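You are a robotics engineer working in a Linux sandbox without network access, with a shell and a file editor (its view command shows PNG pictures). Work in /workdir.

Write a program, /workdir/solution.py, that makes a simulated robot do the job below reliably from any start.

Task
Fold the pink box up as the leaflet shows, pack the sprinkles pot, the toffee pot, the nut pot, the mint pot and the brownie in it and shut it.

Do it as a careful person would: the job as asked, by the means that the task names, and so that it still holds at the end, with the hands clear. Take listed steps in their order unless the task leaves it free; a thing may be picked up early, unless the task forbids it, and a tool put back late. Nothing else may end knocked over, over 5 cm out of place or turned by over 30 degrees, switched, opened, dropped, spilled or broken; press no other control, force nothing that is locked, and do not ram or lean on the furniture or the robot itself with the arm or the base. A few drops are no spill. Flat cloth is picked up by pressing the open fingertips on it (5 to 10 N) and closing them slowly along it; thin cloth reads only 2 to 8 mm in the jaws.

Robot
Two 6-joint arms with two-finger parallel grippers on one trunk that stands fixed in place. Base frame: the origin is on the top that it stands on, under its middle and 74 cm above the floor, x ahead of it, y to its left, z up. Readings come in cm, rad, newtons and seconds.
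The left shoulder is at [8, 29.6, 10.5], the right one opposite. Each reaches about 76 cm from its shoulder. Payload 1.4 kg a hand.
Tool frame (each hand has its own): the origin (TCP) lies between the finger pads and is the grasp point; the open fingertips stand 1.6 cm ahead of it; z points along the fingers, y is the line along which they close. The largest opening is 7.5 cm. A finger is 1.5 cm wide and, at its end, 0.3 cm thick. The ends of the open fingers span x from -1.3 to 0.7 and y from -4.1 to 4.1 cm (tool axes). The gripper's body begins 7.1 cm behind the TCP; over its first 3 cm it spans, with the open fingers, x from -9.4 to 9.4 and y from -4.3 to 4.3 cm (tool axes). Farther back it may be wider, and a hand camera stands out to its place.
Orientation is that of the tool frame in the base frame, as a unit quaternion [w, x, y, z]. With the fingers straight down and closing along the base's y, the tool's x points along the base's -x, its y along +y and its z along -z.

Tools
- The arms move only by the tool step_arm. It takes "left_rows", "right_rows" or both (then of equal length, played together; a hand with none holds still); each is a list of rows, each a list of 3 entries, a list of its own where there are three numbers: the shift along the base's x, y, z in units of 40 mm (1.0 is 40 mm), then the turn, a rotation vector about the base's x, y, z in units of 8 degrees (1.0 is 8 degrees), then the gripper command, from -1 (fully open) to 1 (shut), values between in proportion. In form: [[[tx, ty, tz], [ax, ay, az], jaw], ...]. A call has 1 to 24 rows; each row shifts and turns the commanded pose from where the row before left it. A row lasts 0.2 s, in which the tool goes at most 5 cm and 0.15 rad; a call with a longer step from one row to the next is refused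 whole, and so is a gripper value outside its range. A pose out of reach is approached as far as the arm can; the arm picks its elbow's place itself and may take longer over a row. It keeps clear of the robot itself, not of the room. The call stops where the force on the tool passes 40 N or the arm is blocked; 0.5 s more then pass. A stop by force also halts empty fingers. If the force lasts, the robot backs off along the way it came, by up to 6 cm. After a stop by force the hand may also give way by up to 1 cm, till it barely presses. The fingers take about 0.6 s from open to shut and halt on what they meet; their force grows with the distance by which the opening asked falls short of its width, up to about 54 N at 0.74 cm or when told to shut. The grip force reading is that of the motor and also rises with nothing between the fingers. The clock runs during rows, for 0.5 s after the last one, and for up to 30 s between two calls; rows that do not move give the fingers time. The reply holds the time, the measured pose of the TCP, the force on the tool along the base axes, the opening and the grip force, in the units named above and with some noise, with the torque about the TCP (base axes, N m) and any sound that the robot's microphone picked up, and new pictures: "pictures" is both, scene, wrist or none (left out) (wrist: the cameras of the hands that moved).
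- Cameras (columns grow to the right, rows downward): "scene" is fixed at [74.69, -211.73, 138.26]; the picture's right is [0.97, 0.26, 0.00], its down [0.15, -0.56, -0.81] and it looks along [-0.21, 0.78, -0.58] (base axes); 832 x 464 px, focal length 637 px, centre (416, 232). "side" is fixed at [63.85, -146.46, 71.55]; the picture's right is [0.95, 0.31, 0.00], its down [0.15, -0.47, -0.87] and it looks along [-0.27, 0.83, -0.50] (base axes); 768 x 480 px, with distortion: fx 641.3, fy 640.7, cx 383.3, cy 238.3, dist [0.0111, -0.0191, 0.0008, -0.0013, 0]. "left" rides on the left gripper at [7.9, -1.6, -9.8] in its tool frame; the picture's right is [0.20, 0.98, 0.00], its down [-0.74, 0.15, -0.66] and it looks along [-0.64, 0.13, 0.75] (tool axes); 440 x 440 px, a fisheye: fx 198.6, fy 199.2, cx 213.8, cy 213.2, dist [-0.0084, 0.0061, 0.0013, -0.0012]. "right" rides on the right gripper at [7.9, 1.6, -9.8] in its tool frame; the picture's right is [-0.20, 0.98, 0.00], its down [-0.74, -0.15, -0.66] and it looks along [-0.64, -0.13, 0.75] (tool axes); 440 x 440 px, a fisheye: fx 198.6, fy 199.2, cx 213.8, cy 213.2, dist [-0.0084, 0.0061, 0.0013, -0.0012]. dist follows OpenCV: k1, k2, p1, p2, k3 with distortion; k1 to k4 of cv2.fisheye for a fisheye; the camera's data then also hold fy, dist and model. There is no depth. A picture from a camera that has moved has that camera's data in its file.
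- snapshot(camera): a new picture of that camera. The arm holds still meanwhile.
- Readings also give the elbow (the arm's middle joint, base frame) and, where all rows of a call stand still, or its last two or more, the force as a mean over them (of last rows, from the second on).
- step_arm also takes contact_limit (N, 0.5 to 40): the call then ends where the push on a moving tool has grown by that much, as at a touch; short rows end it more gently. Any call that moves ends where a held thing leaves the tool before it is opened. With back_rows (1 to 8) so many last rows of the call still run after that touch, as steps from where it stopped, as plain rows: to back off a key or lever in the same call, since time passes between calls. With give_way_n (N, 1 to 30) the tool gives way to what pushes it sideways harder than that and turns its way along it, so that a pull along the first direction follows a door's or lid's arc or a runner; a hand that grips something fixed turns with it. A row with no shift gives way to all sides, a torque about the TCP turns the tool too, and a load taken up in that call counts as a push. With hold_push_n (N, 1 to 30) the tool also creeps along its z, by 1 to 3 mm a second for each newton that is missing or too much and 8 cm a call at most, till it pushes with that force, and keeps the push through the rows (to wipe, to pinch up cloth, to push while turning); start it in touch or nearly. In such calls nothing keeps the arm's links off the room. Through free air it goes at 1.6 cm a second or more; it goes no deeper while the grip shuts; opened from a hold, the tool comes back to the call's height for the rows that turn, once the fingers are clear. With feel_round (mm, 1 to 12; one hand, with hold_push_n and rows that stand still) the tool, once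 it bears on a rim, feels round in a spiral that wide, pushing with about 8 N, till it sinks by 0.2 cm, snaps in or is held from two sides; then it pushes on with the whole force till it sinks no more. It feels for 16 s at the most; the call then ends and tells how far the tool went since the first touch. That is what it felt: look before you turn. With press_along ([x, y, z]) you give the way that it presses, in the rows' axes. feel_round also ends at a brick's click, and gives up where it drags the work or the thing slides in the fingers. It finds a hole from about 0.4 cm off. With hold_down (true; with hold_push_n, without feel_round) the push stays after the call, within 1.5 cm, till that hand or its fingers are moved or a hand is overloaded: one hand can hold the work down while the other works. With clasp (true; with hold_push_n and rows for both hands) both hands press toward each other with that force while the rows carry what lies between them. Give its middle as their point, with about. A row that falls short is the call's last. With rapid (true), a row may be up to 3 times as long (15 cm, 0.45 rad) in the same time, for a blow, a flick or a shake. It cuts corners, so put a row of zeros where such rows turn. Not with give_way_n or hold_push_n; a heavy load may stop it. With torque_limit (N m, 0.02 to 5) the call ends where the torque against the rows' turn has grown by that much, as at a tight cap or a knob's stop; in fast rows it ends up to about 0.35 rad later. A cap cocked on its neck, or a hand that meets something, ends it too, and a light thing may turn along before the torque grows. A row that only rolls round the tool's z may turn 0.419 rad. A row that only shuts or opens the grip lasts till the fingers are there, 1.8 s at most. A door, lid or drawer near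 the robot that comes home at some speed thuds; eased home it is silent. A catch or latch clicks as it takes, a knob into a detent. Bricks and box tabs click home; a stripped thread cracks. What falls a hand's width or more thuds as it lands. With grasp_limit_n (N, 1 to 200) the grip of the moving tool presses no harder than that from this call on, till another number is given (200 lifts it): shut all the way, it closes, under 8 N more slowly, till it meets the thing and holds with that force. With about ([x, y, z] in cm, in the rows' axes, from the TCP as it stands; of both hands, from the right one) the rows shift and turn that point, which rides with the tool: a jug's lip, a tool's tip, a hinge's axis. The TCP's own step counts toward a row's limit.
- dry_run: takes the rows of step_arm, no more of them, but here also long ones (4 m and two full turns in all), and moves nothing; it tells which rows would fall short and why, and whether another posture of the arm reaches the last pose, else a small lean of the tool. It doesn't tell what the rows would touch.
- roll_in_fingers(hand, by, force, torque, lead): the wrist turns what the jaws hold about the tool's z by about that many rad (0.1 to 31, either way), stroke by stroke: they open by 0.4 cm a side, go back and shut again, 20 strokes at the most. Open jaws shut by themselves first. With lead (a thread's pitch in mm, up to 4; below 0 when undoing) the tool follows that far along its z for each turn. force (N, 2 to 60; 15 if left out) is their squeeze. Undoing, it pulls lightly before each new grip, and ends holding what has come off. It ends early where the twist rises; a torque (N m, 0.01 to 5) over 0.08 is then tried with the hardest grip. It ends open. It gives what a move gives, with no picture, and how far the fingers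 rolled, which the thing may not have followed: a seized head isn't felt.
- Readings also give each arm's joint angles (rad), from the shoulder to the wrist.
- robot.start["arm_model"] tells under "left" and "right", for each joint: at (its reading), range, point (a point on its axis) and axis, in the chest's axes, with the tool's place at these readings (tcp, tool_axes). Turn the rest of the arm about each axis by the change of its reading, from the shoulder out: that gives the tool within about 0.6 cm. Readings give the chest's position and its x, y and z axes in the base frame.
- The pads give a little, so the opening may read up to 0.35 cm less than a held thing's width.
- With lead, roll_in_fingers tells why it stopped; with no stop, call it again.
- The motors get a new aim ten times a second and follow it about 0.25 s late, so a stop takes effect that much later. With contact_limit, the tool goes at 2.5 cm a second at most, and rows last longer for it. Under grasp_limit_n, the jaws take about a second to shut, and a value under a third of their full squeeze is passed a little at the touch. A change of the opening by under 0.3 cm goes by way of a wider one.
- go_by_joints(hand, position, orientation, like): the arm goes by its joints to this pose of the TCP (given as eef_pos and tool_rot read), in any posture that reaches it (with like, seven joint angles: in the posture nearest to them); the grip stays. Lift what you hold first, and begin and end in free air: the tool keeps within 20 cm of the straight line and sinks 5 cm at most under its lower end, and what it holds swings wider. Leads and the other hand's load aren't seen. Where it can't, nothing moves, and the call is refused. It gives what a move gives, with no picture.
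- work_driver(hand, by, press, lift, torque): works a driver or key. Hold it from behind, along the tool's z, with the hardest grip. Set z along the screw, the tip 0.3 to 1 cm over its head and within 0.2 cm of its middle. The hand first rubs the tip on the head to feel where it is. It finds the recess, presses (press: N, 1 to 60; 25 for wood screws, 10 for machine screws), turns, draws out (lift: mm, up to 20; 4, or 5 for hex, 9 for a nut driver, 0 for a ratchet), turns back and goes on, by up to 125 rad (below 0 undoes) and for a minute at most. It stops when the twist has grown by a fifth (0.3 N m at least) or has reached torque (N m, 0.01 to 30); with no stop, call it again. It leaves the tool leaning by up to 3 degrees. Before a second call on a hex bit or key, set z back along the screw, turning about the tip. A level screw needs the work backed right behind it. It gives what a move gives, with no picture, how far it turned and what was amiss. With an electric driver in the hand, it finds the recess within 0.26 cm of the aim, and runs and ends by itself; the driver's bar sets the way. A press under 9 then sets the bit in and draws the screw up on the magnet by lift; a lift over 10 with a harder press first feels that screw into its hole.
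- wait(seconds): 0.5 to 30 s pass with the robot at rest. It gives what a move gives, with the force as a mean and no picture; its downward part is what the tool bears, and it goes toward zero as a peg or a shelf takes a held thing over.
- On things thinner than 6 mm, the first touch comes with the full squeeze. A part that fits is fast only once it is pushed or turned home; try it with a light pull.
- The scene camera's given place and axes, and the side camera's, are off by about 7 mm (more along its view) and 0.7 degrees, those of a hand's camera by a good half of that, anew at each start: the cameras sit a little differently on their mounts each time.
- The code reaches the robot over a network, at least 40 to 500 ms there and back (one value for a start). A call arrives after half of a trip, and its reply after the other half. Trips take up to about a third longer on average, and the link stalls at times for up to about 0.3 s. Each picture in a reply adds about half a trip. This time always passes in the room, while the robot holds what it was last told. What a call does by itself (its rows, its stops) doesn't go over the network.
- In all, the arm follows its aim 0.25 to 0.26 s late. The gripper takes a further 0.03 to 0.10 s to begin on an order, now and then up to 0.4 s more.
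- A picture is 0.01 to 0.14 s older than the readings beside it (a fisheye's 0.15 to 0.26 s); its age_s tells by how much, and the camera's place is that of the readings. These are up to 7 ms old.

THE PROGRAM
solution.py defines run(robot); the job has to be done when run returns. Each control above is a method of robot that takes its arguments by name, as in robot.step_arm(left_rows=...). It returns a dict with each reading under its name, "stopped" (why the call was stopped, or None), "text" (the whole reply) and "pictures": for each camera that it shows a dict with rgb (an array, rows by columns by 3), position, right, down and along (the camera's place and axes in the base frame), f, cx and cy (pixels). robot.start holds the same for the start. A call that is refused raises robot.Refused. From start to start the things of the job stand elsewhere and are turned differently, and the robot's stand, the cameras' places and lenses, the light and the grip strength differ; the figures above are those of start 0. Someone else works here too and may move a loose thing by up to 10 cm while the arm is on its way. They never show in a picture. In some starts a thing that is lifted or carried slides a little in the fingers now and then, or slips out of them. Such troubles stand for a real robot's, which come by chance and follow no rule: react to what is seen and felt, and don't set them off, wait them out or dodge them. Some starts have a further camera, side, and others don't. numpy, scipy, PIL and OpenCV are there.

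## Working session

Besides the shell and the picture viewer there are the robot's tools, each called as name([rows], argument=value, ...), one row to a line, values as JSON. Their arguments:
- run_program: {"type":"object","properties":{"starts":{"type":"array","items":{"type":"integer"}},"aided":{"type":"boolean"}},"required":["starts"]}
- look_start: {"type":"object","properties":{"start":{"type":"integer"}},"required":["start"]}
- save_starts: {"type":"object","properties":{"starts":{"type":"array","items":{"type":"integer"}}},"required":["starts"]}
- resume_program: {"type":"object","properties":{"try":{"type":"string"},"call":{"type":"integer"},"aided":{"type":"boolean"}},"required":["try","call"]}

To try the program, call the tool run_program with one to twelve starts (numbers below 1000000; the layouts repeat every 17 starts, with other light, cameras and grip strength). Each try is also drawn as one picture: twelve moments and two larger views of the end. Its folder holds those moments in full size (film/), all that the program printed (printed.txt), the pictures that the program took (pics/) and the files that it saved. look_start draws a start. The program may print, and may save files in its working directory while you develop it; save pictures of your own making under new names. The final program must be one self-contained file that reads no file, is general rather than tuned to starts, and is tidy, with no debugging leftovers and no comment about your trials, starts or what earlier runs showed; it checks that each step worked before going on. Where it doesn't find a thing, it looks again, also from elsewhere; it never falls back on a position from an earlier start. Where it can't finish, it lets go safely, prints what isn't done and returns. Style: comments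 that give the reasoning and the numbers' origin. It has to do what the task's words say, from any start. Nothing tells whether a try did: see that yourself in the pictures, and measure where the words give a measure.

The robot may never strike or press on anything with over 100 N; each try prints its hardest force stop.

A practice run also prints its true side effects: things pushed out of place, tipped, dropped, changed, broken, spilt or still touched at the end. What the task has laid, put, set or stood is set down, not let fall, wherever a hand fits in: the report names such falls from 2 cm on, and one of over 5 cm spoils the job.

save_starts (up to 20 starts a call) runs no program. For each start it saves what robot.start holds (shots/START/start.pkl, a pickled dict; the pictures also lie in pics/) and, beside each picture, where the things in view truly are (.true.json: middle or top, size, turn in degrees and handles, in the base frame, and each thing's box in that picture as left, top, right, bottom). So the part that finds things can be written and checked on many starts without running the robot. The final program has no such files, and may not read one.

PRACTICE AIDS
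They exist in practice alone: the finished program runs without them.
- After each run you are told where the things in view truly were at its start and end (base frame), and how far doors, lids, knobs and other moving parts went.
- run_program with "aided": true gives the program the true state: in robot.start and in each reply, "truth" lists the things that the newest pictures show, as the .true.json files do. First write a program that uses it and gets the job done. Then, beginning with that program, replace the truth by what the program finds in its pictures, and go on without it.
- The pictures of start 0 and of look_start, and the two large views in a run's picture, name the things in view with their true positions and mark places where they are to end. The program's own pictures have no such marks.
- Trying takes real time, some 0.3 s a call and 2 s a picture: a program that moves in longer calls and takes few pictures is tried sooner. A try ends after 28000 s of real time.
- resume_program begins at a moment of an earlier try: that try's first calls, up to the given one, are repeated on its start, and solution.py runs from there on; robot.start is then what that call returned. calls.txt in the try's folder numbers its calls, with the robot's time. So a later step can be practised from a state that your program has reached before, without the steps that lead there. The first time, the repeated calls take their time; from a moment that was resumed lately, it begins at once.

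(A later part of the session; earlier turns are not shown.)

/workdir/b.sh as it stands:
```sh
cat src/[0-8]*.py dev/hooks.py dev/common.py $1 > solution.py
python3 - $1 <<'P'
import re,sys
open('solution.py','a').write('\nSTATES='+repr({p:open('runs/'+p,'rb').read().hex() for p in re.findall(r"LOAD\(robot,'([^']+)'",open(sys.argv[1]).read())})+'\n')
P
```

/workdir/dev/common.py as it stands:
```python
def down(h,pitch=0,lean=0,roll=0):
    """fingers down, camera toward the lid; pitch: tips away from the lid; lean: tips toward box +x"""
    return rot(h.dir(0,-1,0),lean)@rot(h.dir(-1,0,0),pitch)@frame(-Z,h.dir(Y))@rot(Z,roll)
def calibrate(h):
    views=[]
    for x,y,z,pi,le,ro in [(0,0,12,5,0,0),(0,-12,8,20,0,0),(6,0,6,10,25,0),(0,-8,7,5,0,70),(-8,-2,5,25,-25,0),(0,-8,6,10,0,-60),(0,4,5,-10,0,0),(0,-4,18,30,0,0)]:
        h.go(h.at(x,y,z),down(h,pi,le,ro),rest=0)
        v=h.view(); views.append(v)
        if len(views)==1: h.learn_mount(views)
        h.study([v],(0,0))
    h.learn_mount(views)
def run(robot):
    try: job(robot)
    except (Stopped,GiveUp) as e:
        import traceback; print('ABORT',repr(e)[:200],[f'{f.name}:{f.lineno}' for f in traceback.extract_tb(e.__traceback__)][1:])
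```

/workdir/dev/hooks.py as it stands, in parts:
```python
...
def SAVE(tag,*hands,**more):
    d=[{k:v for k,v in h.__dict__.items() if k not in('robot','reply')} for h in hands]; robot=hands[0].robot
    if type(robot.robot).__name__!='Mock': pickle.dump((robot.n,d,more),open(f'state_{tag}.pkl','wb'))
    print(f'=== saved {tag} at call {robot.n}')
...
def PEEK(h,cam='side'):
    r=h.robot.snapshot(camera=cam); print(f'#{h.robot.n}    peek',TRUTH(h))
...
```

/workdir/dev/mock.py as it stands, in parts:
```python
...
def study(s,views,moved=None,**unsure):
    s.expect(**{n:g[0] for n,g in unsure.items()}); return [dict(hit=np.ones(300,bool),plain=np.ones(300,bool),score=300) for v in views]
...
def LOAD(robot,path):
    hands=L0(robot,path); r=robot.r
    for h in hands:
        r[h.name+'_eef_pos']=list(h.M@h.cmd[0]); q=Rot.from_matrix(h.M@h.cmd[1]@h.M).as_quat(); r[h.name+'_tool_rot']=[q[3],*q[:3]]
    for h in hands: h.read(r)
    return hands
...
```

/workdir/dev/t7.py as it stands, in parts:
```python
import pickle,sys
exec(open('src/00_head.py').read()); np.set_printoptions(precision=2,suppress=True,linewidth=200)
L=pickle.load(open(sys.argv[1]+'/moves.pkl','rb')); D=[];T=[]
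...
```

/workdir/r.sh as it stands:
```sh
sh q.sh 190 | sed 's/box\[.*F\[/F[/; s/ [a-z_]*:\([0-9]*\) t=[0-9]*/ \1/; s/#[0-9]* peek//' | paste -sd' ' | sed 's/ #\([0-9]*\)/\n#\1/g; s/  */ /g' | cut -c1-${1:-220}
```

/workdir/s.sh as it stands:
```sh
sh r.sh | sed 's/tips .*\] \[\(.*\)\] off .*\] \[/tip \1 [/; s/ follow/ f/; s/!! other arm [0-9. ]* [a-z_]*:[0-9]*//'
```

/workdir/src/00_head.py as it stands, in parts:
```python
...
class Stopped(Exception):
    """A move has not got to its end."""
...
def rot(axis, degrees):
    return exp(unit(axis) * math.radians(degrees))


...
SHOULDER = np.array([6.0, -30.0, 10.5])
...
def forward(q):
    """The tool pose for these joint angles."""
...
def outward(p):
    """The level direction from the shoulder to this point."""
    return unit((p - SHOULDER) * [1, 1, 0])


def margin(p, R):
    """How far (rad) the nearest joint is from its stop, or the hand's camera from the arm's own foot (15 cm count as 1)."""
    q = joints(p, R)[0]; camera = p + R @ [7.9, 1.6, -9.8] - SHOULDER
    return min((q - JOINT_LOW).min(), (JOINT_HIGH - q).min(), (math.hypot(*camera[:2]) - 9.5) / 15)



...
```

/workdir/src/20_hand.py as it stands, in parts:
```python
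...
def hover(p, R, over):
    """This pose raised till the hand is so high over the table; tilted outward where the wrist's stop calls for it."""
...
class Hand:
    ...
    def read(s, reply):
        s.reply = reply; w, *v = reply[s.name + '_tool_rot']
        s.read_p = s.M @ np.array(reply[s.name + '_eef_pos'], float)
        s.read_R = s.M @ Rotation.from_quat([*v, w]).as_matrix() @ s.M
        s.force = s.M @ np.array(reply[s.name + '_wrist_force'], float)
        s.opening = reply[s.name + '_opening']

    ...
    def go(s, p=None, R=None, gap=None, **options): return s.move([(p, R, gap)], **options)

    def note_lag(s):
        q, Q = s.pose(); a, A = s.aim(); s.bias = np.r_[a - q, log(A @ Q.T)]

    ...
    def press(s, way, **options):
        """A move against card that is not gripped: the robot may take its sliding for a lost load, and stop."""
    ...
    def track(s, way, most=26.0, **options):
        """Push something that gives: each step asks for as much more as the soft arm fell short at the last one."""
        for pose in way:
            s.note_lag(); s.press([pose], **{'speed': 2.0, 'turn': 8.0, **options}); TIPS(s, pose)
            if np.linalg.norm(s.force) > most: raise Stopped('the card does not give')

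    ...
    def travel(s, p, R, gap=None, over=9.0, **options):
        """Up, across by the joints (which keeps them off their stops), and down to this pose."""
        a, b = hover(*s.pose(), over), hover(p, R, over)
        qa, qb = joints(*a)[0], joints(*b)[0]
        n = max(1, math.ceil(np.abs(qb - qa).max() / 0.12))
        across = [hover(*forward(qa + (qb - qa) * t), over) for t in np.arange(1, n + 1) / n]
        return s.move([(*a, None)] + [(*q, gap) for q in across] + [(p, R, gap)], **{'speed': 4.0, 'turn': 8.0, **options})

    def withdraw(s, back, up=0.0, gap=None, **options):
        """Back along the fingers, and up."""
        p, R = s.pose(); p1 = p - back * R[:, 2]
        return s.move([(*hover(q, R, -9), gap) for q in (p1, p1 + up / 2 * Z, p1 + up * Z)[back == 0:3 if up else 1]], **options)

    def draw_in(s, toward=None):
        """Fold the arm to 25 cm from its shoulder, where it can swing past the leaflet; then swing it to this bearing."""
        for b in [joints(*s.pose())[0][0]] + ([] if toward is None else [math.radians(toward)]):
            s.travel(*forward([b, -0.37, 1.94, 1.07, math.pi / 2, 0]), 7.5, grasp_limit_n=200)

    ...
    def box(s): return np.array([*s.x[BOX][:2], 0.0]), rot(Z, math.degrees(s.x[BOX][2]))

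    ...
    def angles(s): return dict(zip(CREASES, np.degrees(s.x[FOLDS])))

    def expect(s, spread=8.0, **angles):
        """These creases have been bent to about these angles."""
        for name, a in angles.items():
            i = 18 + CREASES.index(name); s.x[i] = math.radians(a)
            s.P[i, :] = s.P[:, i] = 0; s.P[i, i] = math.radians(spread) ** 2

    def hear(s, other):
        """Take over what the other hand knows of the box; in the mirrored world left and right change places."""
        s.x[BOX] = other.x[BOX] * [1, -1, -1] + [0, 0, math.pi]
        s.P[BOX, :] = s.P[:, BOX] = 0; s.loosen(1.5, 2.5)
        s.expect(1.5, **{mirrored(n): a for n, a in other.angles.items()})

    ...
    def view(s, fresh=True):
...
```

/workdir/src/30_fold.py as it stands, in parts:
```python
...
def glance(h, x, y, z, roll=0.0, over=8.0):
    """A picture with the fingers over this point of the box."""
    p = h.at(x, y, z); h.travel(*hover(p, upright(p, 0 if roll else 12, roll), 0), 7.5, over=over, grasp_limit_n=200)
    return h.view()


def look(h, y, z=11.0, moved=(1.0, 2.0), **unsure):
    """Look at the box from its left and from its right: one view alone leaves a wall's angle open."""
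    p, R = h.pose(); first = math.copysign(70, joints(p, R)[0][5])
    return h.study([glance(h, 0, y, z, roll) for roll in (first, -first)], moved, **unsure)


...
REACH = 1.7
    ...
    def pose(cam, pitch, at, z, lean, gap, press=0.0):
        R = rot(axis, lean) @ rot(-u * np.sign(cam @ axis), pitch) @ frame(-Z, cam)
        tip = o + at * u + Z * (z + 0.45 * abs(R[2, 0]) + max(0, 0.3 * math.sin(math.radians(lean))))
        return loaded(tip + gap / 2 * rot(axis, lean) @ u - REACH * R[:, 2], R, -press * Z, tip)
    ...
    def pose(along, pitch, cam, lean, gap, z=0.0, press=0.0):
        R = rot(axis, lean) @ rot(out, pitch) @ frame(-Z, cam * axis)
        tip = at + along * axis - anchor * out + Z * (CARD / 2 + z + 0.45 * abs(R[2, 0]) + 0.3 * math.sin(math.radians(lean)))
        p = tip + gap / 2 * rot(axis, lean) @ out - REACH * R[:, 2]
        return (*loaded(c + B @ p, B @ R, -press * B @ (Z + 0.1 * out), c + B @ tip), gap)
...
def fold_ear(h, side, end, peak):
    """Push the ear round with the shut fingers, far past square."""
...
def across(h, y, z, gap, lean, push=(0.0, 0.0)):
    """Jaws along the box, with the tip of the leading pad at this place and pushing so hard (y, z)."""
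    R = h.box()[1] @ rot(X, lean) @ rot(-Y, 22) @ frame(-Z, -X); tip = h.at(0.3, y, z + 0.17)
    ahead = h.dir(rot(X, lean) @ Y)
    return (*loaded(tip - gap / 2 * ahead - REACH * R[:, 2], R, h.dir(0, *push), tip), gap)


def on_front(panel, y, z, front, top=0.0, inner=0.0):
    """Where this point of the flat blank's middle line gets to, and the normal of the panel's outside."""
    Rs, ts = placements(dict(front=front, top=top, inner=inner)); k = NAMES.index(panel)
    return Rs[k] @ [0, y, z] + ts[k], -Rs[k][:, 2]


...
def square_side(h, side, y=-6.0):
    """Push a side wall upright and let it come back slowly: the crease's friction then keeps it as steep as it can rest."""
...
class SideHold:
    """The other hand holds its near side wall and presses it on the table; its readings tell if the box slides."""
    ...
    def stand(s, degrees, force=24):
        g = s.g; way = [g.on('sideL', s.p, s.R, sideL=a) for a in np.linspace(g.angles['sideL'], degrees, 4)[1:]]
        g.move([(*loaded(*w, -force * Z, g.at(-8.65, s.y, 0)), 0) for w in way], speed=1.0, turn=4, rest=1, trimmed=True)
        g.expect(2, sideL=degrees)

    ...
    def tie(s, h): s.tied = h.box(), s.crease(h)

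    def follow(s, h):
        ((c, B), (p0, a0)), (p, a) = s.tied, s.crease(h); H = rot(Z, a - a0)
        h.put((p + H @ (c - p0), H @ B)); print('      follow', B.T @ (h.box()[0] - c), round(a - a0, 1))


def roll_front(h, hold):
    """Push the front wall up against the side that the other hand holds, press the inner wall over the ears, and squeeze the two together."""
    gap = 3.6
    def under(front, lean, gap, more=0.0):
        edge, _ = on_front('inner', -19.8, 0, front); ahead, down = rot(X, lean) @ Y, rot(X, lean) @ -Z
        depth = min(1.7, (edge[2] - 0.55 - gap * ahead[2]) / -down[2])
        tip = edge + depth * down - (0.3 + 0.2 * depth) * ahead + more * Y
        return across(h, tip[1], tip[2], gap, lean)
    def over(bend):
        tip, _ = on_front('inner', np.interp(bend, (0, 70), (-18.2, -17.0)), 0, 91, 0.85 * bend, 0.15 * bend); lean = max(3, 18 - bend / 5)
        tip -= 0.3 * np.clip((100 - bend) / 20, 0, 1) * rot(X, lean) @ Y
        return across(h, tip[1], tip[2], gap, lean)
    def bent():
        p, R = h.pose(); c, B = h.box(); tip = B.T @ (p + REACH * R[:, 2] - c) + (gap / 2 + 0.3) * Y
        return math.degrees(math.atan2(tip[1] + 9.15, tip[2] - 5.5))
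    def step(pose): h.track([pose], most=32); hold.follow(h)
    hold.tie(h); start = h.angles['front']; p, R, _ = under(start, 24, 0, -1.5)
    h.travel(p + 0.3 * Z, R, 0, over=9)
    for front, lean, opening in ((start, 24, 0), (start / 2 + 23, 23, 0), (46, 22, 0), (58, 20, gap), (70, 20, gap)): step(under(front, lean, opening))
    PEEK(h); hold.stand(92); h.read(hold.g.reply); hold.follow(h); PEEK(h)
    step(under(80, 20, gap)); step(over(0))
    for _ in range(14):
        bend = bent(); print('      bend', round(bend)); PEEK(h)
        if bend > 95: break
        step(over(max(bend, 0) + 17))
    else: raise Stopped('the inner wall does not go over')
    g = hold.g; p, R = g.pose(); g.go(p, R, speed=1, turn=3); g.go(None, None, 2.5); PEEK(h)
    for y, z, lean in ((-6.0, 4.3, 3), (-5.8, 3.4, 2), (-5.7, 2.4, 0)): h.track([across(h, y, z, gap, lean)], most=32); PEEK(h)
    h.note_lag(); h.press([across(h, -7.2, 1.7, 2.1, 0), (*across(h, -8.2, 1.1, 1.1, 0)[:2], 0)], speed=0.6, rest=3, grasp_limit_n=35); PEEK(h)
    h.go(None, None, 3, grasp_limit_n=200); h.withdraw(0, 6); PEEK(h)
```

```bash
cd /workdir && sh s.sh
```

```text
runs/056_start3 23:47:10
#226r 922 F[-1 4 -2] o=0.0/0.00 g=39.3 
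#227r 920 F[ 1 -4 -1] o=0.0/0.00 g=38.8 tip  0.2 -18.1 3.5 [-0.1 0.3 -0.1] f [-0.01 -0.01 0 ] 0.0
#228r 920 F[-0 -3 1] o=0.0/0.00 g=39.8 tip  0.3 -17.6 4.9 [-0 -0.1 -0 ] f [-0.01 -0.01 0 ] 0.0
#229r 920 F[-0 -4 1] o=0.0/0.00 g=39.3 tip  0.3 -16.9 5.9 [ 0 -0.3 -0.1] f [-0.01 -0.01 0 ] 0.0
#230r 920 F[ 2 -5 1] o=3.59/3.60 g=0.2 tip  0.4 -15.3 7.4 [ 0.1 -0.3 -0.1] f [-0.01 -0.01 0 ] 0.0
#231r 920 F[ 0 -5 2] o=3.59/3.60 g=0.0 tip  0.3 -13.2 8.5 [ 0 -0.2 0.1] f [-0.01 -0.01 0 ] 0.0 earFL=76 earFR=76 front=62 inner=4 sideR=65 top=4
#233l 890 F[-6 5 18] o=0.18/0.00 g=56.3 f [ 0.1 -0 0 ] 0.4 earFL=76 earFR=89 front=63 inner=4 sideR=92 top=4
#235r 920 F[-1 -3 1] o=3.59/3.60 g=0.2 tip  0.1 -11.3 9  [-0.2 -0.1 -0 ] f [0.11 0.03 0 ] 0.3
#236r 920 F[-0 -4 2] o=3.59/3.60 g=0.1 tip  0.3 -9.3 9.3 [-0 0.1 -0 ] f [0.12 0.01 0 ] 0.4 bend 5 earFL=87 earFR=89 front=85 inner=5 sideL=66 sideR=92 top=6
#238r 920 F[-1 -4 2] o=3.59/3.60 g=0.1 tip  0.4 -8 9  [0.1 0.2 0.3] f [0.12 0.01 0 ] 0.4 bend 27 earFL=93 earFR=90 front=90 inner=8 sideL=66 sideR=92 top=10
#240r 920 F[-1 -5 6] o=3.59/3.60 g=0.0 tip  0.7 -7.7 7.9 [ 0.4 -0.4 0.1] f [0.12 0.01 0 ] 0.4 bend 39 earFL=95 earFR=90 front=90 inner=9 sideL=66 sideR=92 top=15
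#242r 920 F[ 0 -5 8] o=3.56/3.60 g=0.1 tip  0.8 -8.1 7.2 [ 0.5 -1.1 0 ] f [0.11 0.01 0 ] 0.4 bend 41 earFL=95 earFR=90 front=90 inner=8 sideL=66 sideR=92 top=16
#244r 920 F[ 2 -6 8] o=3.54/3.60 g=0.0 tip  0.8 -8.1 7.2 [ 0.5 -1.1 0 ] f [0.11 0.01 0 ] 0.4 bend 41 earFL=95 earFR=90 front=91 inner=8 sideL=66 sideR=92 top=15
#246r 920 F[ 2 -7 10] o=3.53/3.60 g=0.1 tip  0.8 -7.9 7  [ 0.5 -0.9 -0.1] f [0.11 0.01 0 ] 0.4 bend 49 earFL=98 earFR=90 front=91 inner=8 sideL=66 sideR=92 top=22
#248r 920 F[ 3 -10 7] o=3.51/3.60 g=0.2 tip  0.7 -7.3 6.6 [ 0.4 -0.4 -0.1] f [0.11 0.01 0 ] 0.4 bend 66 earFL=108 earFR=90 front=91 inner=9 sideL=69 sideR=92 top=47 !! other 
#250r 920 F[ 1 -10 12] o=3.51/3.60 g=0.0 tip  0.7 -6.9 6.2 [ 0.4 -0.2 0.2] f [0.11 0.02 0 ] 0.5 bend 77 earFL=116 earFR=90 front=91 inner=8 sideL=75 sideR=92 top=63 !! other ar
#252r 920 F[ 1 -10 19] o=3.51/3.60 g=0.0 tip  0.6 -6.7 5.8 [ 0.3 -0.2 0.3] f [0.11 0.03 0 ] 0.5 bend 86 earFL=118 earFR=90 front=91 inner=11 sideL=78 sideR=92 top=67 !! other 
#254r 920 F[ -0 -11 33] o=3.51/3.60 g=0.0 tip  0.5 -6.6 5.4 [ 0.2 -0.2 0.3] ABORT Stopped('the card does not give') ['job:1049', 'roll_front:929', 'step:920', 'track:474']
```

```bash
cd /workdir
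python3 - <<'E'
s=open('src/30_fold.py').read()
a=s.index('def roll_front(')
s=s[:a]+'''def roll_front(h, hold):
    """Push the front wall up against the side that the other hand holds, press the inner wall over the ears, and squeeze the two together."""
    gap = 4.1
    def under(front, lean, gap, more=0.0):
        edge, _ = on_front('inner', -19.8, 0, front); ahead, down = rot(X, lean) @ Y, rot(X, lean) @ -Z
        depth = min(1.5, (edge[2] - 0.55 - gap * ahead[2]) / -down[2])
        tip = edge + depth * down - (0.3 + 0.2 * depth) * ahead + more * Y
        return across(h, tip[1], tip[2], gap, lean)
    def on_inner(bend):
        top = min(0.85 * bend, 85)
        return on_front('inner', np.interp(bend, (40, 90, 180), (-18.3, -17.9, -18.2)), 0, 90.5, top, bend - top)[0]
    def over(ahead, down):
        lean = max(3, 18 - ahead / 5)
        return across(h, on_inner(ahead)[1] - 0.3 * np.clip((100 - ahead) / 20, 0, 1), on_inner(down)[2], gap, lean)
    def bent():
        p, R = h.pose(); c, B = h.box(); tip = B.T @ (p + REACH * R[:, 2] - c) + (gap / 2 + 0.3) * Y
        return math.degrees(math.atan2(tip[1] + 9.15, tip[2] - 5.5))
    def step(pose): h.track([pose], most=34); hold.follow(h)
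    hold.tie(h); start = h.angles['front']; p, R, _ = under(start, 24, 0, -1.5)
    h.travel(p + 0.3 * Z, R, 0, over=9)
    for front, lean, opening in ((start, 24, 0), (start / 2 + 23, 23, 0), (46, 22, 0), (58, 20, gap), (72, 20, gap)): step(under(front, lean, opening))
    PEEK(h); hold.stand(92); h.read(hold.g.reply); hold.follow(h); PEEK(h)
    step(under(82, 20, gap)); step(over(0, 0))
    for _ in range(14):
        bend = max(0, bent()); print('      bend', round(bend)); PEEK(h)
        if bend > 104: break
        step(over(bend + 18, bend + np.interp(bend, (30, 80), (4, 14))))
    else: raise Stopped('the inner wall does not go over')
    g = hold.g; p, R = g.pose(); g.go(p, R, speed=1, turn=3); g.go(None, None, 2.5); PEEK(h)
    for bend in (125, 142, 158, 172):
        tip = on_inner(bend); h.track([across(h, tip[1], tip[2], tip[1] + 9.3, 0)], most=34, grasp_limit_n=40); PEEK(h)
    h.note_lag(); h.press([(*across(h, -8.3, 1.6, 1.0, 0)[:2], 0)], speed=0.6, rest=3); PEEK(h)
    h.go(None, None, 3, grasp_limit_n=200); h.withdraw(0, 6); PEEK(h)
'''
open('src/30_fold.py','w').write(s)
E
cat > dev/e1.py <<'E'
def job(robot):
    h,g=LOAD(robot,'045_start3/state_a.pkl')
    look(h,-8,front=(17,),sideL=(70,),sideR=(70,))
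    for side in (-1,1): fold_ear(h,side,-1,170)
    square_side(h,-1)
    h.draw_in(-50)
    p,R=g.pose(); g.go(p+.5*Z,R,speed=1,turn=3); g.withdraw(3,6,7.5)
    g.hear(h); g.expect(5,sideL=68,sideR=75); g.study([g.view()],(.5,1))
    hold=SideHold(g); PEEK(h)
    SAVE('a',h,g,hold=(hold.y,hold.p,hold.R))
    h.study([glance(h,-2,-13,13,60,over=11)],(.5,1),sideR=(68,),front=(17,))
    roll_front(h,hold)
    SAVE('d',h,g)
E
sh b.sh dev/e1.py; python3 dev/mock.py 3 | grep -v 'other arm [45]'
```

```text
   !! margin -0.24 row 18 of 43 square_side:872 [-0.52 -0.41  2.18  1.28  1.53 -0.04]
mock done
```

```bash
cd /workdir && python3 - <<'E'
s=open('src/20_hand.py').read()
s=s.replace("""        across = [hover(*forward(qa + (qb - qa) * t), over) for t in np.arange(1, n + 1) / n]
""","""        across = [hover(*forward(qa + (qb - qa) * t), over) for t in np.arange(1, n + 1) / n]
        across = [(q + outward(q) * max(0, 10.5 - foot_room(q, Q)), Q) for q, Q in across]
""")
open('src/20_hand.py','w').write(s)
s=open('src/00_head.py').read()
s=s.replace('''def margin(p, R):''','''def foot_room(p, R):
    """How far the hand's camera is from the axis of the arm's first joint."""
    return math.hypot(*(p + R @ [7.9, 1.6, -9.8] - SHOULDER)[:2])


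def margin(p, R):''').replace("; camera = p + R @ [7.9, 1.6, -9.8] - SHOULDER","").replace("(math.hypot(*camera[:2]) - 9.5) / 15","(foot_room(p, R) - 9.5) / 15")
open('src/00_head.py','w').write(s)
E
sh b.sh dev/e1.py; python3 dev/mock.py 3 | grep -v 'other arm [45]'
```

```text
   !! margin -0.0 row 23 of 43 square_side:878 [-0.64 -0.39  2.17  1.22  1.51  0.27]
mock done
```

resume_program(try="045_start3", call=201, aided=true)

```text
start 3: the program ran to its end; ended at 547 s after 89 calls; force stops 0; side effects: none; picture: runs/057_start3/film.png
truly, at the start (base frame, cm): pink box middle [28.0, -39.6, 0.2], turned 65.0 degrees; sprinkles pot middle [63.9, -45.2, 1.4], turned -133.0 degrees; pink box inside top [27.8, -39.6, 0.3], turned 65.0 degrees; toffee pot middle [25.9, -4.9, 1.4], turned -165.0 degrees; nut pot middle [50.9, -29.2, 1.4], turned 129.0 degrees; mint pot middle [53.1, -51.7, 1.4], turned 152.0 degrees; brownie middle [54.9, -60.0, 1.2], turned -46.0 degrees; pink box left side middle [23.2, -49.8, 0.2], turned to 0.0 degrees (shut 90.0, open 0.0); pink box left back ear middle [12.6, -44.8, 0.2], turned to 0.0 degrees (shut 90.0, open 0.0); black shaft seal middle [28.3, 15.6, 0.7], turned -43.0 degrees; pink box left front ear middle [33.8, -54.8, 0.2], turned to -0.0 degrees (shut 90.0, open 0.0); pink box back wall middle [17.4, -34.6, 0.2], turned to -0.0 degrees (shut 90.0, open 0.0); pink box left lid wing middle [2.6, -39.0, 0.2], turned to 0.0 degrees (shut 90.0, open 0.0); pink box front wall middle [38.6, -44.6, 0.2], turned to -0.0 degrees (shut 90.0, open 0.0); pink box lid middle [7.2, -29.9, 0.2], turned to 0.0 degrees (shut 90.0, open 0.0); pink box wall top middle [41.2, -45.9, 0.2], turned to -0.0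 degrees (shut 90.0, open 0.0)
truly, at the end (base frame, cm): pink box middle [24.6, -28.2, 0.2], turned 40.0 degrees; sprinkles pot middle [63.9, -45.2, 1.4], turned -133.0 degrees; pink box inside top [24.5, -28.1, 0.3], turned 40.0 degrees; toffee pot middle [25.2, -2.5, 1.4], turned 168.0 degrees; nut pot middle [50.9, -29.2, 1.4], turned 129.0 degrees; mint pot middle [54.5, -53.9, 1.4], turned 150.0 degrees; brownie middle [54.9, -60.0, 1.2], turned -46.0 degrees; pink box right side middle [31.3, -22.6, 2.7], turned to 88.6 degrees (shut 90.0, open 0.0); pink box wall top middle [30.3, -35.0, 5.3], turned to 77.1 degrees (shut 90.0, open 0.0); pink box inner wall middle [30.1, -34.7, 2.9], turned to 101.9 degrees (shut 90.0, open 0.0); pink box front wall middle [30.5, -35.2, 2.7], turned to 89.6 degrees (shut 90.0, open 0.0); pink box right back ear middle [22.8, -16.2, 2.8], turned to 57.2 degrees (shut 90.0, open 0.0); pink box right front ear middle [34.7, -31.3, 2.8], turned to 89.7 degrees (shut 90.0, open 0.0); pink box left front ear middle [25.9, -38.7, 2.8], turned to 89.7 degrees (shut 90.0, open 0.0); pink box back wall middle [17.1, -19.2, 0.2], turned to 0.0 degrees (shut 90.0, open 0.0); pink box left side middle [17.9, -33.8, 2.7], turned to 88.6 degrees (shut 90.0, open 0.0)
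truly, parts that move: pink box left side turns from 90 (shut) to 0 (open) degrees: 0 at the start, 0 to 91.9 on the way, 88.6 at the end; pink box left back ear turns from 90 (shut) to 0 (open) degrees: 0 at the start, 0 to 73.9 on the way, 73.7 at the end; pink box left front ear turns from 90 (shut) to 0 (open) degrees: -0 at the start, -0 to 172 on the way, 89.7 at the end; pink box back wall turns from 90 (shut) to 0 (open) degrees: -0 at the start, -0.3 to 0.2 on the way, 0 at the end; pink box left lid wing turns from 90 (shut) to 0 (open) degrees: 0 at the start, 0 to 1.2 on the way, 1.2 at the end; pink box front wall turns from 90 (shut) to 0 (open) degrees: -0 at the start, -0 to 90.7 on the way, 89.6 at the end; pink box lid turns from 90 (shut) to 0 (open) degrees: 0 at the start, -0.1 to 0 on the way, -0 at the end; pink box wall top turns from 90 (shut) to 0 (open) degrees: -0 at the start, -0 to 90.8 on the way, 77.1 at the end
 0.1 -5.9  3.3] off [-0.1 -0.  -0.5] [-0.2 -0.  -0.5]
#277    peek BOX[24.4,-28.2,0.2] 39 tilt0 earBR=57 earFL=93 earFR=93 front=91 inner=60 sideL=88 sideR=88 top=74
   !! other arm 3.0 5 5 roll_front:941
#278r roll_front:941  t=537 box[-0.51 -7.76  4.58] err[-0.01  0.07  0.32] r[-0.2 -0.8  0.4] F[ 2. -0.  4.] o=2.9/2.89 g=0.0  
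      tips [ 0.1 -9.2  3. ] [ 0.1 -6.3  3. ] off [-0.2  0.1 -0.1] [-0.2  0.1 -0.1]
#279    peek BOX[24.2,-28.1,0.2] 39 tilt0 earBR=57 earFL=93 earFR=93 front=90 inner=66 sideL=88 sideR=88 top=82
   !! other arm 3.6 5 5 roll_front:941
#280r roll_front:941  t=538 box[-0.53 -8.    4.38] err[0. 0. 0.] r[0. 0. 0.] F[ 1. -1. -0.] o=2.56/2.17 g=2.8 stopped in row 1 (right hand): the held thing left the tool; the commanded pose is now the measured one 
   !! other arm 3.6 5 5 roll_front:941
#281r roll_front:941  t=540 box[-0.5  -8.06  4.02] err[0. 0. 0.] r[0. 0. 0.] F[ 1. -0.  0.] o=2.15/2.17 g=0.7 stopped in row 1 (right hand): the held thing left the tool; the commanded pose is now the measured one 
   !! other arm 3.6 5 5 roll_front:941
#282r roll_front:941  t=540 box[-0.44 -8.08  3.92] err[-0.13  0.22  0.08] r[0.7 0.3 0.1] F[-1.  3.  3.] o=2.15/2.17 g=2.0  
      tips [ 0.2 -9.1  2.3] [ 0.2 -7.   2.4] off [-0.1  0.2 -0.3] [-0.1  0.1 -0.2]
#283    peek BOX[24.0,-28.1,0.2] 40 tilt0 earBR=57 earFL=90 earFR=90 front=89 inner=69 sideL=89 sideR=89 top=91
   !! other arm 4.0 5 5 roll_front:941
#284r roll_front:941  t=542 box[-0.48 -8.18  3.92] err[-0.29  0.65  0.11] r[ 1.7  0.6 -0.8] F[-0. -0.  8.] o=1.56/1.43 g=17.9  
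      tips [ 0.1 -8.9  2.3] [ 0.2 -7.4  2.3] off [-0.2  0.4  0. ] [-0.1  0.5  0. ]
#285    peek BOX[24.0,-28.0,0.2] 40 tilt0 earBR=57 earFL=91 earFR=91 front=90 inner=91 sideL=88 sideR=89 top=76
   !! other arm 4.2 5 5 roll_front:942
#286r roll_front:942  t=544 box[-0.33 -8.64  3.65] err[-0.29  0.82  0.4 ] r[ 1.9  0.3 -1.1] F[-3.  2. 22.] o=0.91/0.00 g=33.9  
#287    peek BOX[24.2,-27.9,0.2] 40 tilt0 earBR=57 earFL=90 earFR=90 front=90 inner=103 sideL=89 sideR=89 top=77
   !! other arm 4.4 5 5 roll_front:943
#288r roll_front:943  t=545 box[ 0.   -9.17  3.32] err[0.03 0.31 0.06] r[ 0.9  0.1 -0.6] F[-1.  1.  0.] o=2.97/3.00 g=0.1  
   !! other arm 4.3 5 5 roll_front:943
#289r roll_front:943  t=546 box[ 0.36 -9.63  9.23] err[ 0.35 -0.45 -0.09] r[-1.2 -0.8 -0.1] F[ 0. -1. -1.] o=2.97/3.00 g=0.0  
#290    peek BOX[24.6,-28.2,0.2] 40 tilt0 earBR=57 earFL=90 earFR=90 front=90 inner=102 sideL=89 sideR=89 top=77
=== saved d at call 290
```

```bash
cd /workdir && sh s.sh
```

```text
runs/057_start3 23:55:04
#202r 1055 F[ 1 -2 0] o=7.47/7.50 g=0.2 
#204r 1055 F[ 1 -0 1] o=7.47/7.50 g=0.0 
#205 fit r 75/77+149/227 126/148+193/305 box[ 24 -28.7] 40.8 front=18~0.5 sideL=78~0.4 sideR=72~0.8 | T: earFL=62 earFR=61 front=17 sideL=75 sideR=71
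#206r 806 F[-1 0 1] o=0.03/0.00 g=35.7 
#207r 807 F[ 3 -1 1] o=0.03/0.00 g=34.6 earFL=172 front=17 sideL=75 sideR=71
#209r 808 F[-0 -1 -0] o=0.03/0.00 g=35.4 
#210r 809 F[ 2 -1 0] o=7.47/7.50 g=0.0 
#212r 809 F[-0 1 -1] o=7.47/7.50 g=0.1 
#213 fit r 140/166+152/260 71/84+153/238 box[ 24 -28.8] 40.8 earFL=89~0.5 sideL=78~0.5 | T: earFL=90 earFR=61 front=17 sideL=75 sideR=71
#214r 806 F[ 1 -0 2] o=0.0/0.00 g=44.0 
#215r 807 F[ 1 -2 1] o=0.0/0.00 g=43.8 earFR=166 front=17 sideL=75 sideR=68
#217r 808 F[-1 1 -2] o=0.0/0.00 g=44.2 
#218r 809 F[ 2 -1 1] o=7.51/7.50 g=0.0 
#220r 809 F[ 2 -2 1] o=7.51/7.50 g=0.0 
#221 fit r 71/91+150/260 133/162+148/247 box[ 24 -28.7] 40.9 earFR=0~8.0 sideR=68~1.1 | T: earFL=90 earFR=87 front=17 sideL=75 sideR=68 !! margin 0.0 row 23 of 43 square_side:878 [-0.66 -0.39 2.17 1.22 1.52 0.28]
#223r 878 F[-1 -1 1] o=0.04/0.00 g=39.8 
#224r 879 F[-4 1 0] o=0.04/0.00 g=40.3 earFL=90 front=17 sideL=92 sideR=68
#226r 880 F[ 1 -1 2] o=0.04/0.00 g=40.1 earFL=90 front=17 sideL=75 sideR=68
#228r 881 F[ 1 1 -0] o=0.04/0.00 g=40.4 
#229r 1058 F[ 0 1 -1] o=7.48/7.50 g=0.2 
#230r 1058 F[-1 -1 -0] o=7.48/7.50 g=0.1 
#231l 1059 F[-3 5 8] o=0.0/0.00 g=39.1 
#232l 1059 F[ 0 -1 -1] o=7.52/7.50 g=0.1 
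#233 fit l 84/109+194/291 box[23.9 27.7] 140.0 | T: earFL=90 earFR=87 sideL=75 sideR=66
#234l 891 F[-0 0 1] o=4.01/4.00 g=0.1 
#235l 891 F[-1 5 -0] o=4.01/4.00 g=0.0 
#236l 892 F[-0 1 -1] o=0.19/0.00 g=57.0 
#237l 896 F[-0 -0 21] o=0.2/0.00 g=57.0 earFL=90 earFR=87 front=16 sideL=75 sideR=67 === saved a at call 238
#239r 1063 F[-1 2 -1] o=7.48/7.50 g=0.1 
#240 fit r 83/98+105/158 box[ 25 -27.4] 40.1 sideR=70~1.7 front=18~0.7 | T: earFL=90 earFR=87 front=16 sideR=67
#241r 930 F[-1 2 -0] o=0.02/0.00 g=44.0 
#242r 928 F[ 1 -4 0] o=0.02/0.00 g=44.0 tip  0.2 -19.3 1.7 [-0.1 -0 -0.3] f [-0 -0.06 0 ] -0.0
#243r 928 F[ 0 -5 0] o=0.02/0.00 g=43.5 tip  0.5 -18.8 4  [ 0.2 -0.6 -0.2] f [-0 -0.06 0 ] -0.0
#244r 928 F[ 0 -5 2] o=0.02/0.00 g=43.5 tip  0.5 -17.6 6  [ 0.2 -1 -0.3] f [-0.01 -0.07 0 ] -0.0
#245r 928 F[-0 -5 5] o=4.11/4.10 g=0.0 tip  0.4 -15.7 7.4 [ 0.1 -0.7 -0.2] f [-0 -0.06 0 ] -0.0
#246r 928 F[ 1 -4 -0] o=4.12/4.10 g=0.0 tip  0.1 -11.8 9  [-0.2 0.9 0.2] f [-0 -0.06 0 ] -0.0 earFL=90 earFR=87 front=70 inner=6 sideR=67 top=7
#248l 896 F[-3 2 18] o=0.2/0.00 g=56.7 f [ 0.02 -0.18 0 ] 0.1 earFL=90 earFR=89 front=71 inner=6 sideR=92 top=7
#250r 928 F[-0 -3 -0] o=4.12/4.10 g=0.2 tip  0.1 -10.4 9.5 [-0.2 0.4 0.3] f [ 0.05 -0.2 0 ] 0.2
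#251r 928 F[-0 -4 2] o=4.13/4.10 g=0.0 tip  0.2 -9.3 9.6 [-0.1 0.3 0.1] f [ 0.05 -0.2 0 ] 0.2 bend 5 earFL=90 earFR=90 front=86 inner=5 sideR=92 top=6
#253r 928 F[-1 -3 3] o=4.09/4.10 g=0.0 tip  0.4 -8.2 9.5 [ 0.1 -0.2 0 ] f [ 0.06 -0.2 0 ] 0.2 bend 20 earFL=91 earFR=90 front=90 inner=7 sideL=75 sideR=92 top=8
#255r 928 F[-1 -4 3] o=4.08/4.10 g=0.1 tip  0.4 -7.5 9.2 [ 0.1 -0.5 0 ] f [ 0.06 -0.2 0 ] 0.2 bend 30 earFL=92 earFR=90 front=90 inner=12 sideL=75 sideR=92 top=14
#257r 928 F[-0 -5 3] o=4.08/4.10 g=0.1 tip  0.4 -6.9 8.9 [ 0.1 -0.3 -0 ] f [ 0.06 -0.2 0 ] 0.2 bend 40 earFL=95 earFR=90 front=90 inner=13 sideL=75 sideR=92 top=24
#259r 928 F[-1 -6 4] o=4.08/4.10 g=0.1 tip  0.4 -6.3 8.4 [ 0.1 -0 0.1] f [ 0.05 -0.2 0 ] 0.2 bend 50 earFL=98 earFR=90 front=91 inner=13 sideL=75 sideR=92 top=35
#261r 928 F[-1 -5 4] o=4.08/4.10 g=0.0 tip  0.5 -5.8 7.8 [0.2 0.2 0.1] f [ 0.05 -0.2 0 ] 0.2 bend 60 earFL=103 earFR=90 front=91 inner=13 sideL=76 sideR=92 top=46
#263r 928 F[ 1 -3 5] o=4.09/4.10 g=0.0 tip  0.4 -5.5 7.1 [0.1 0.3 0.1] f [ 0.05 -0.2 0 ] 0.2 bend 70 earFL=107 earFR=90 front=91 inner=13 sideL=79 sideR=92 top=58
#265r 928 F[ 1 -2 8] o=4.1/4.10 g=0.2 tip  0.4 -5.3 6.4 [0.1 0.3 0.2] f [ 0.06 -0.2 0 ] 0.3 bend 80 earFL=111 earFR=90 front=90 inner=16 sideL=82 sideR=92 top=66 !! other arm 4.9 5
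#267r 928 F[-1 -2 11] o=4.1/4.10 g=0.0 tip  0.4 -5.3 5.7 [0.1 0.2 0.2] f [ 0.06 -0.2 0 ] 0.3 bend 89 earFL=112 earFR=90 front=90 inner=27 sideL=86 sideR=92 top=67 !! other arm 4.
#269r 928 F[ 1 -1 10] o=4.1/4.10 g=0.0 tip  0.3 -5.5 4.9 [-0 0 0] f [ 0.06 -0.2 0 ] 0.3 bend 100 earFL=110 earFR=90 front=90 inner=41 sideL=91 sideR=92 top=68 !! other arm 4.8 5 5 
#271r 928 F[-1 -1 22] o=4.14/4.10 g=0.2 tip  0.3 -5.6 4.6 [-0 0.1 0.2] f [ 0.07 -0.22 0 ] 0.4 bend 105 earFL=108 earFR=90 front=90 inner=46 sideL=92 sideR=92 top=66 !! other arm
#273l 939 F[-2 -0 17] o=0.22/0.00 g=57.2 
#274l 939 F[ 1 -1 1] o=2.54/2.50 g=0.0 earFL=105 earFR=94 front=91 inner=56 sideL=92 sideR=92 top=62 
#276r 941 F[ 1 -2 5] o=3.48/3.45 g=2.0 tip  0.1 -5.9 3.3 [-0.2 -0 -0.5] earFL=93 earFR=93 front=91 inner=60 sideL=88 sideR=88 top=74 
#278r 941 F[ 2 -0 4] o=2.9/2.89 g=0.0 tip  0.1 -6.3 3  [-0.2 0.1 -0.1] earFL=93 earFR=93 front=90 inner=66 sideL=88 sideR=88 top=82 
#280r 941 F[ 1 -1 -0] o=2.56/2.17 g=2.8 stopped in row 1 (right hand): the held thing left the tool; the commanded pose is now the mea 
#281r 941 F[ 1 -0 0] o=2.15/2.17 g=0.7 stopped in row 1 (right hand): the held thing left the tool; the commanded pose is now the me 
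#282r 941 F[-1 3 3] o=2.15/2.17 g=2.0 tip  0.2 -7 2.4 [-0.1 0.1 -0.2] earFL=90 earFR=90 front=89 inner=69 sideL=89 sideR=89 top=91 
#284r 941 F[-0 -0 8] o=1.56/1.43 g=17.9 tip  0.2 -7.4 2.3 [-0.1 0.5 0 ] earFL=91 earFR=91 front=90 inner=91 sideL=88 sideR=89 top=76 
#286r 942 F[-3 2 22] o=0.91/0.00 g=33.9 earFL=90 earFR=90 front=90 inner=103 sideL=89 sideR=89 top=77 
#288r 943 F[-1 1 0] o=2.97/3.00 g=0.1 
#289r 943 F[ 0 -1 -1] o=2.97/3.00 g=0.0 earFL=90 earFR=90 front=90 inner=102 sideL=89 sideR=89 top=77 === saved d at call 290
```

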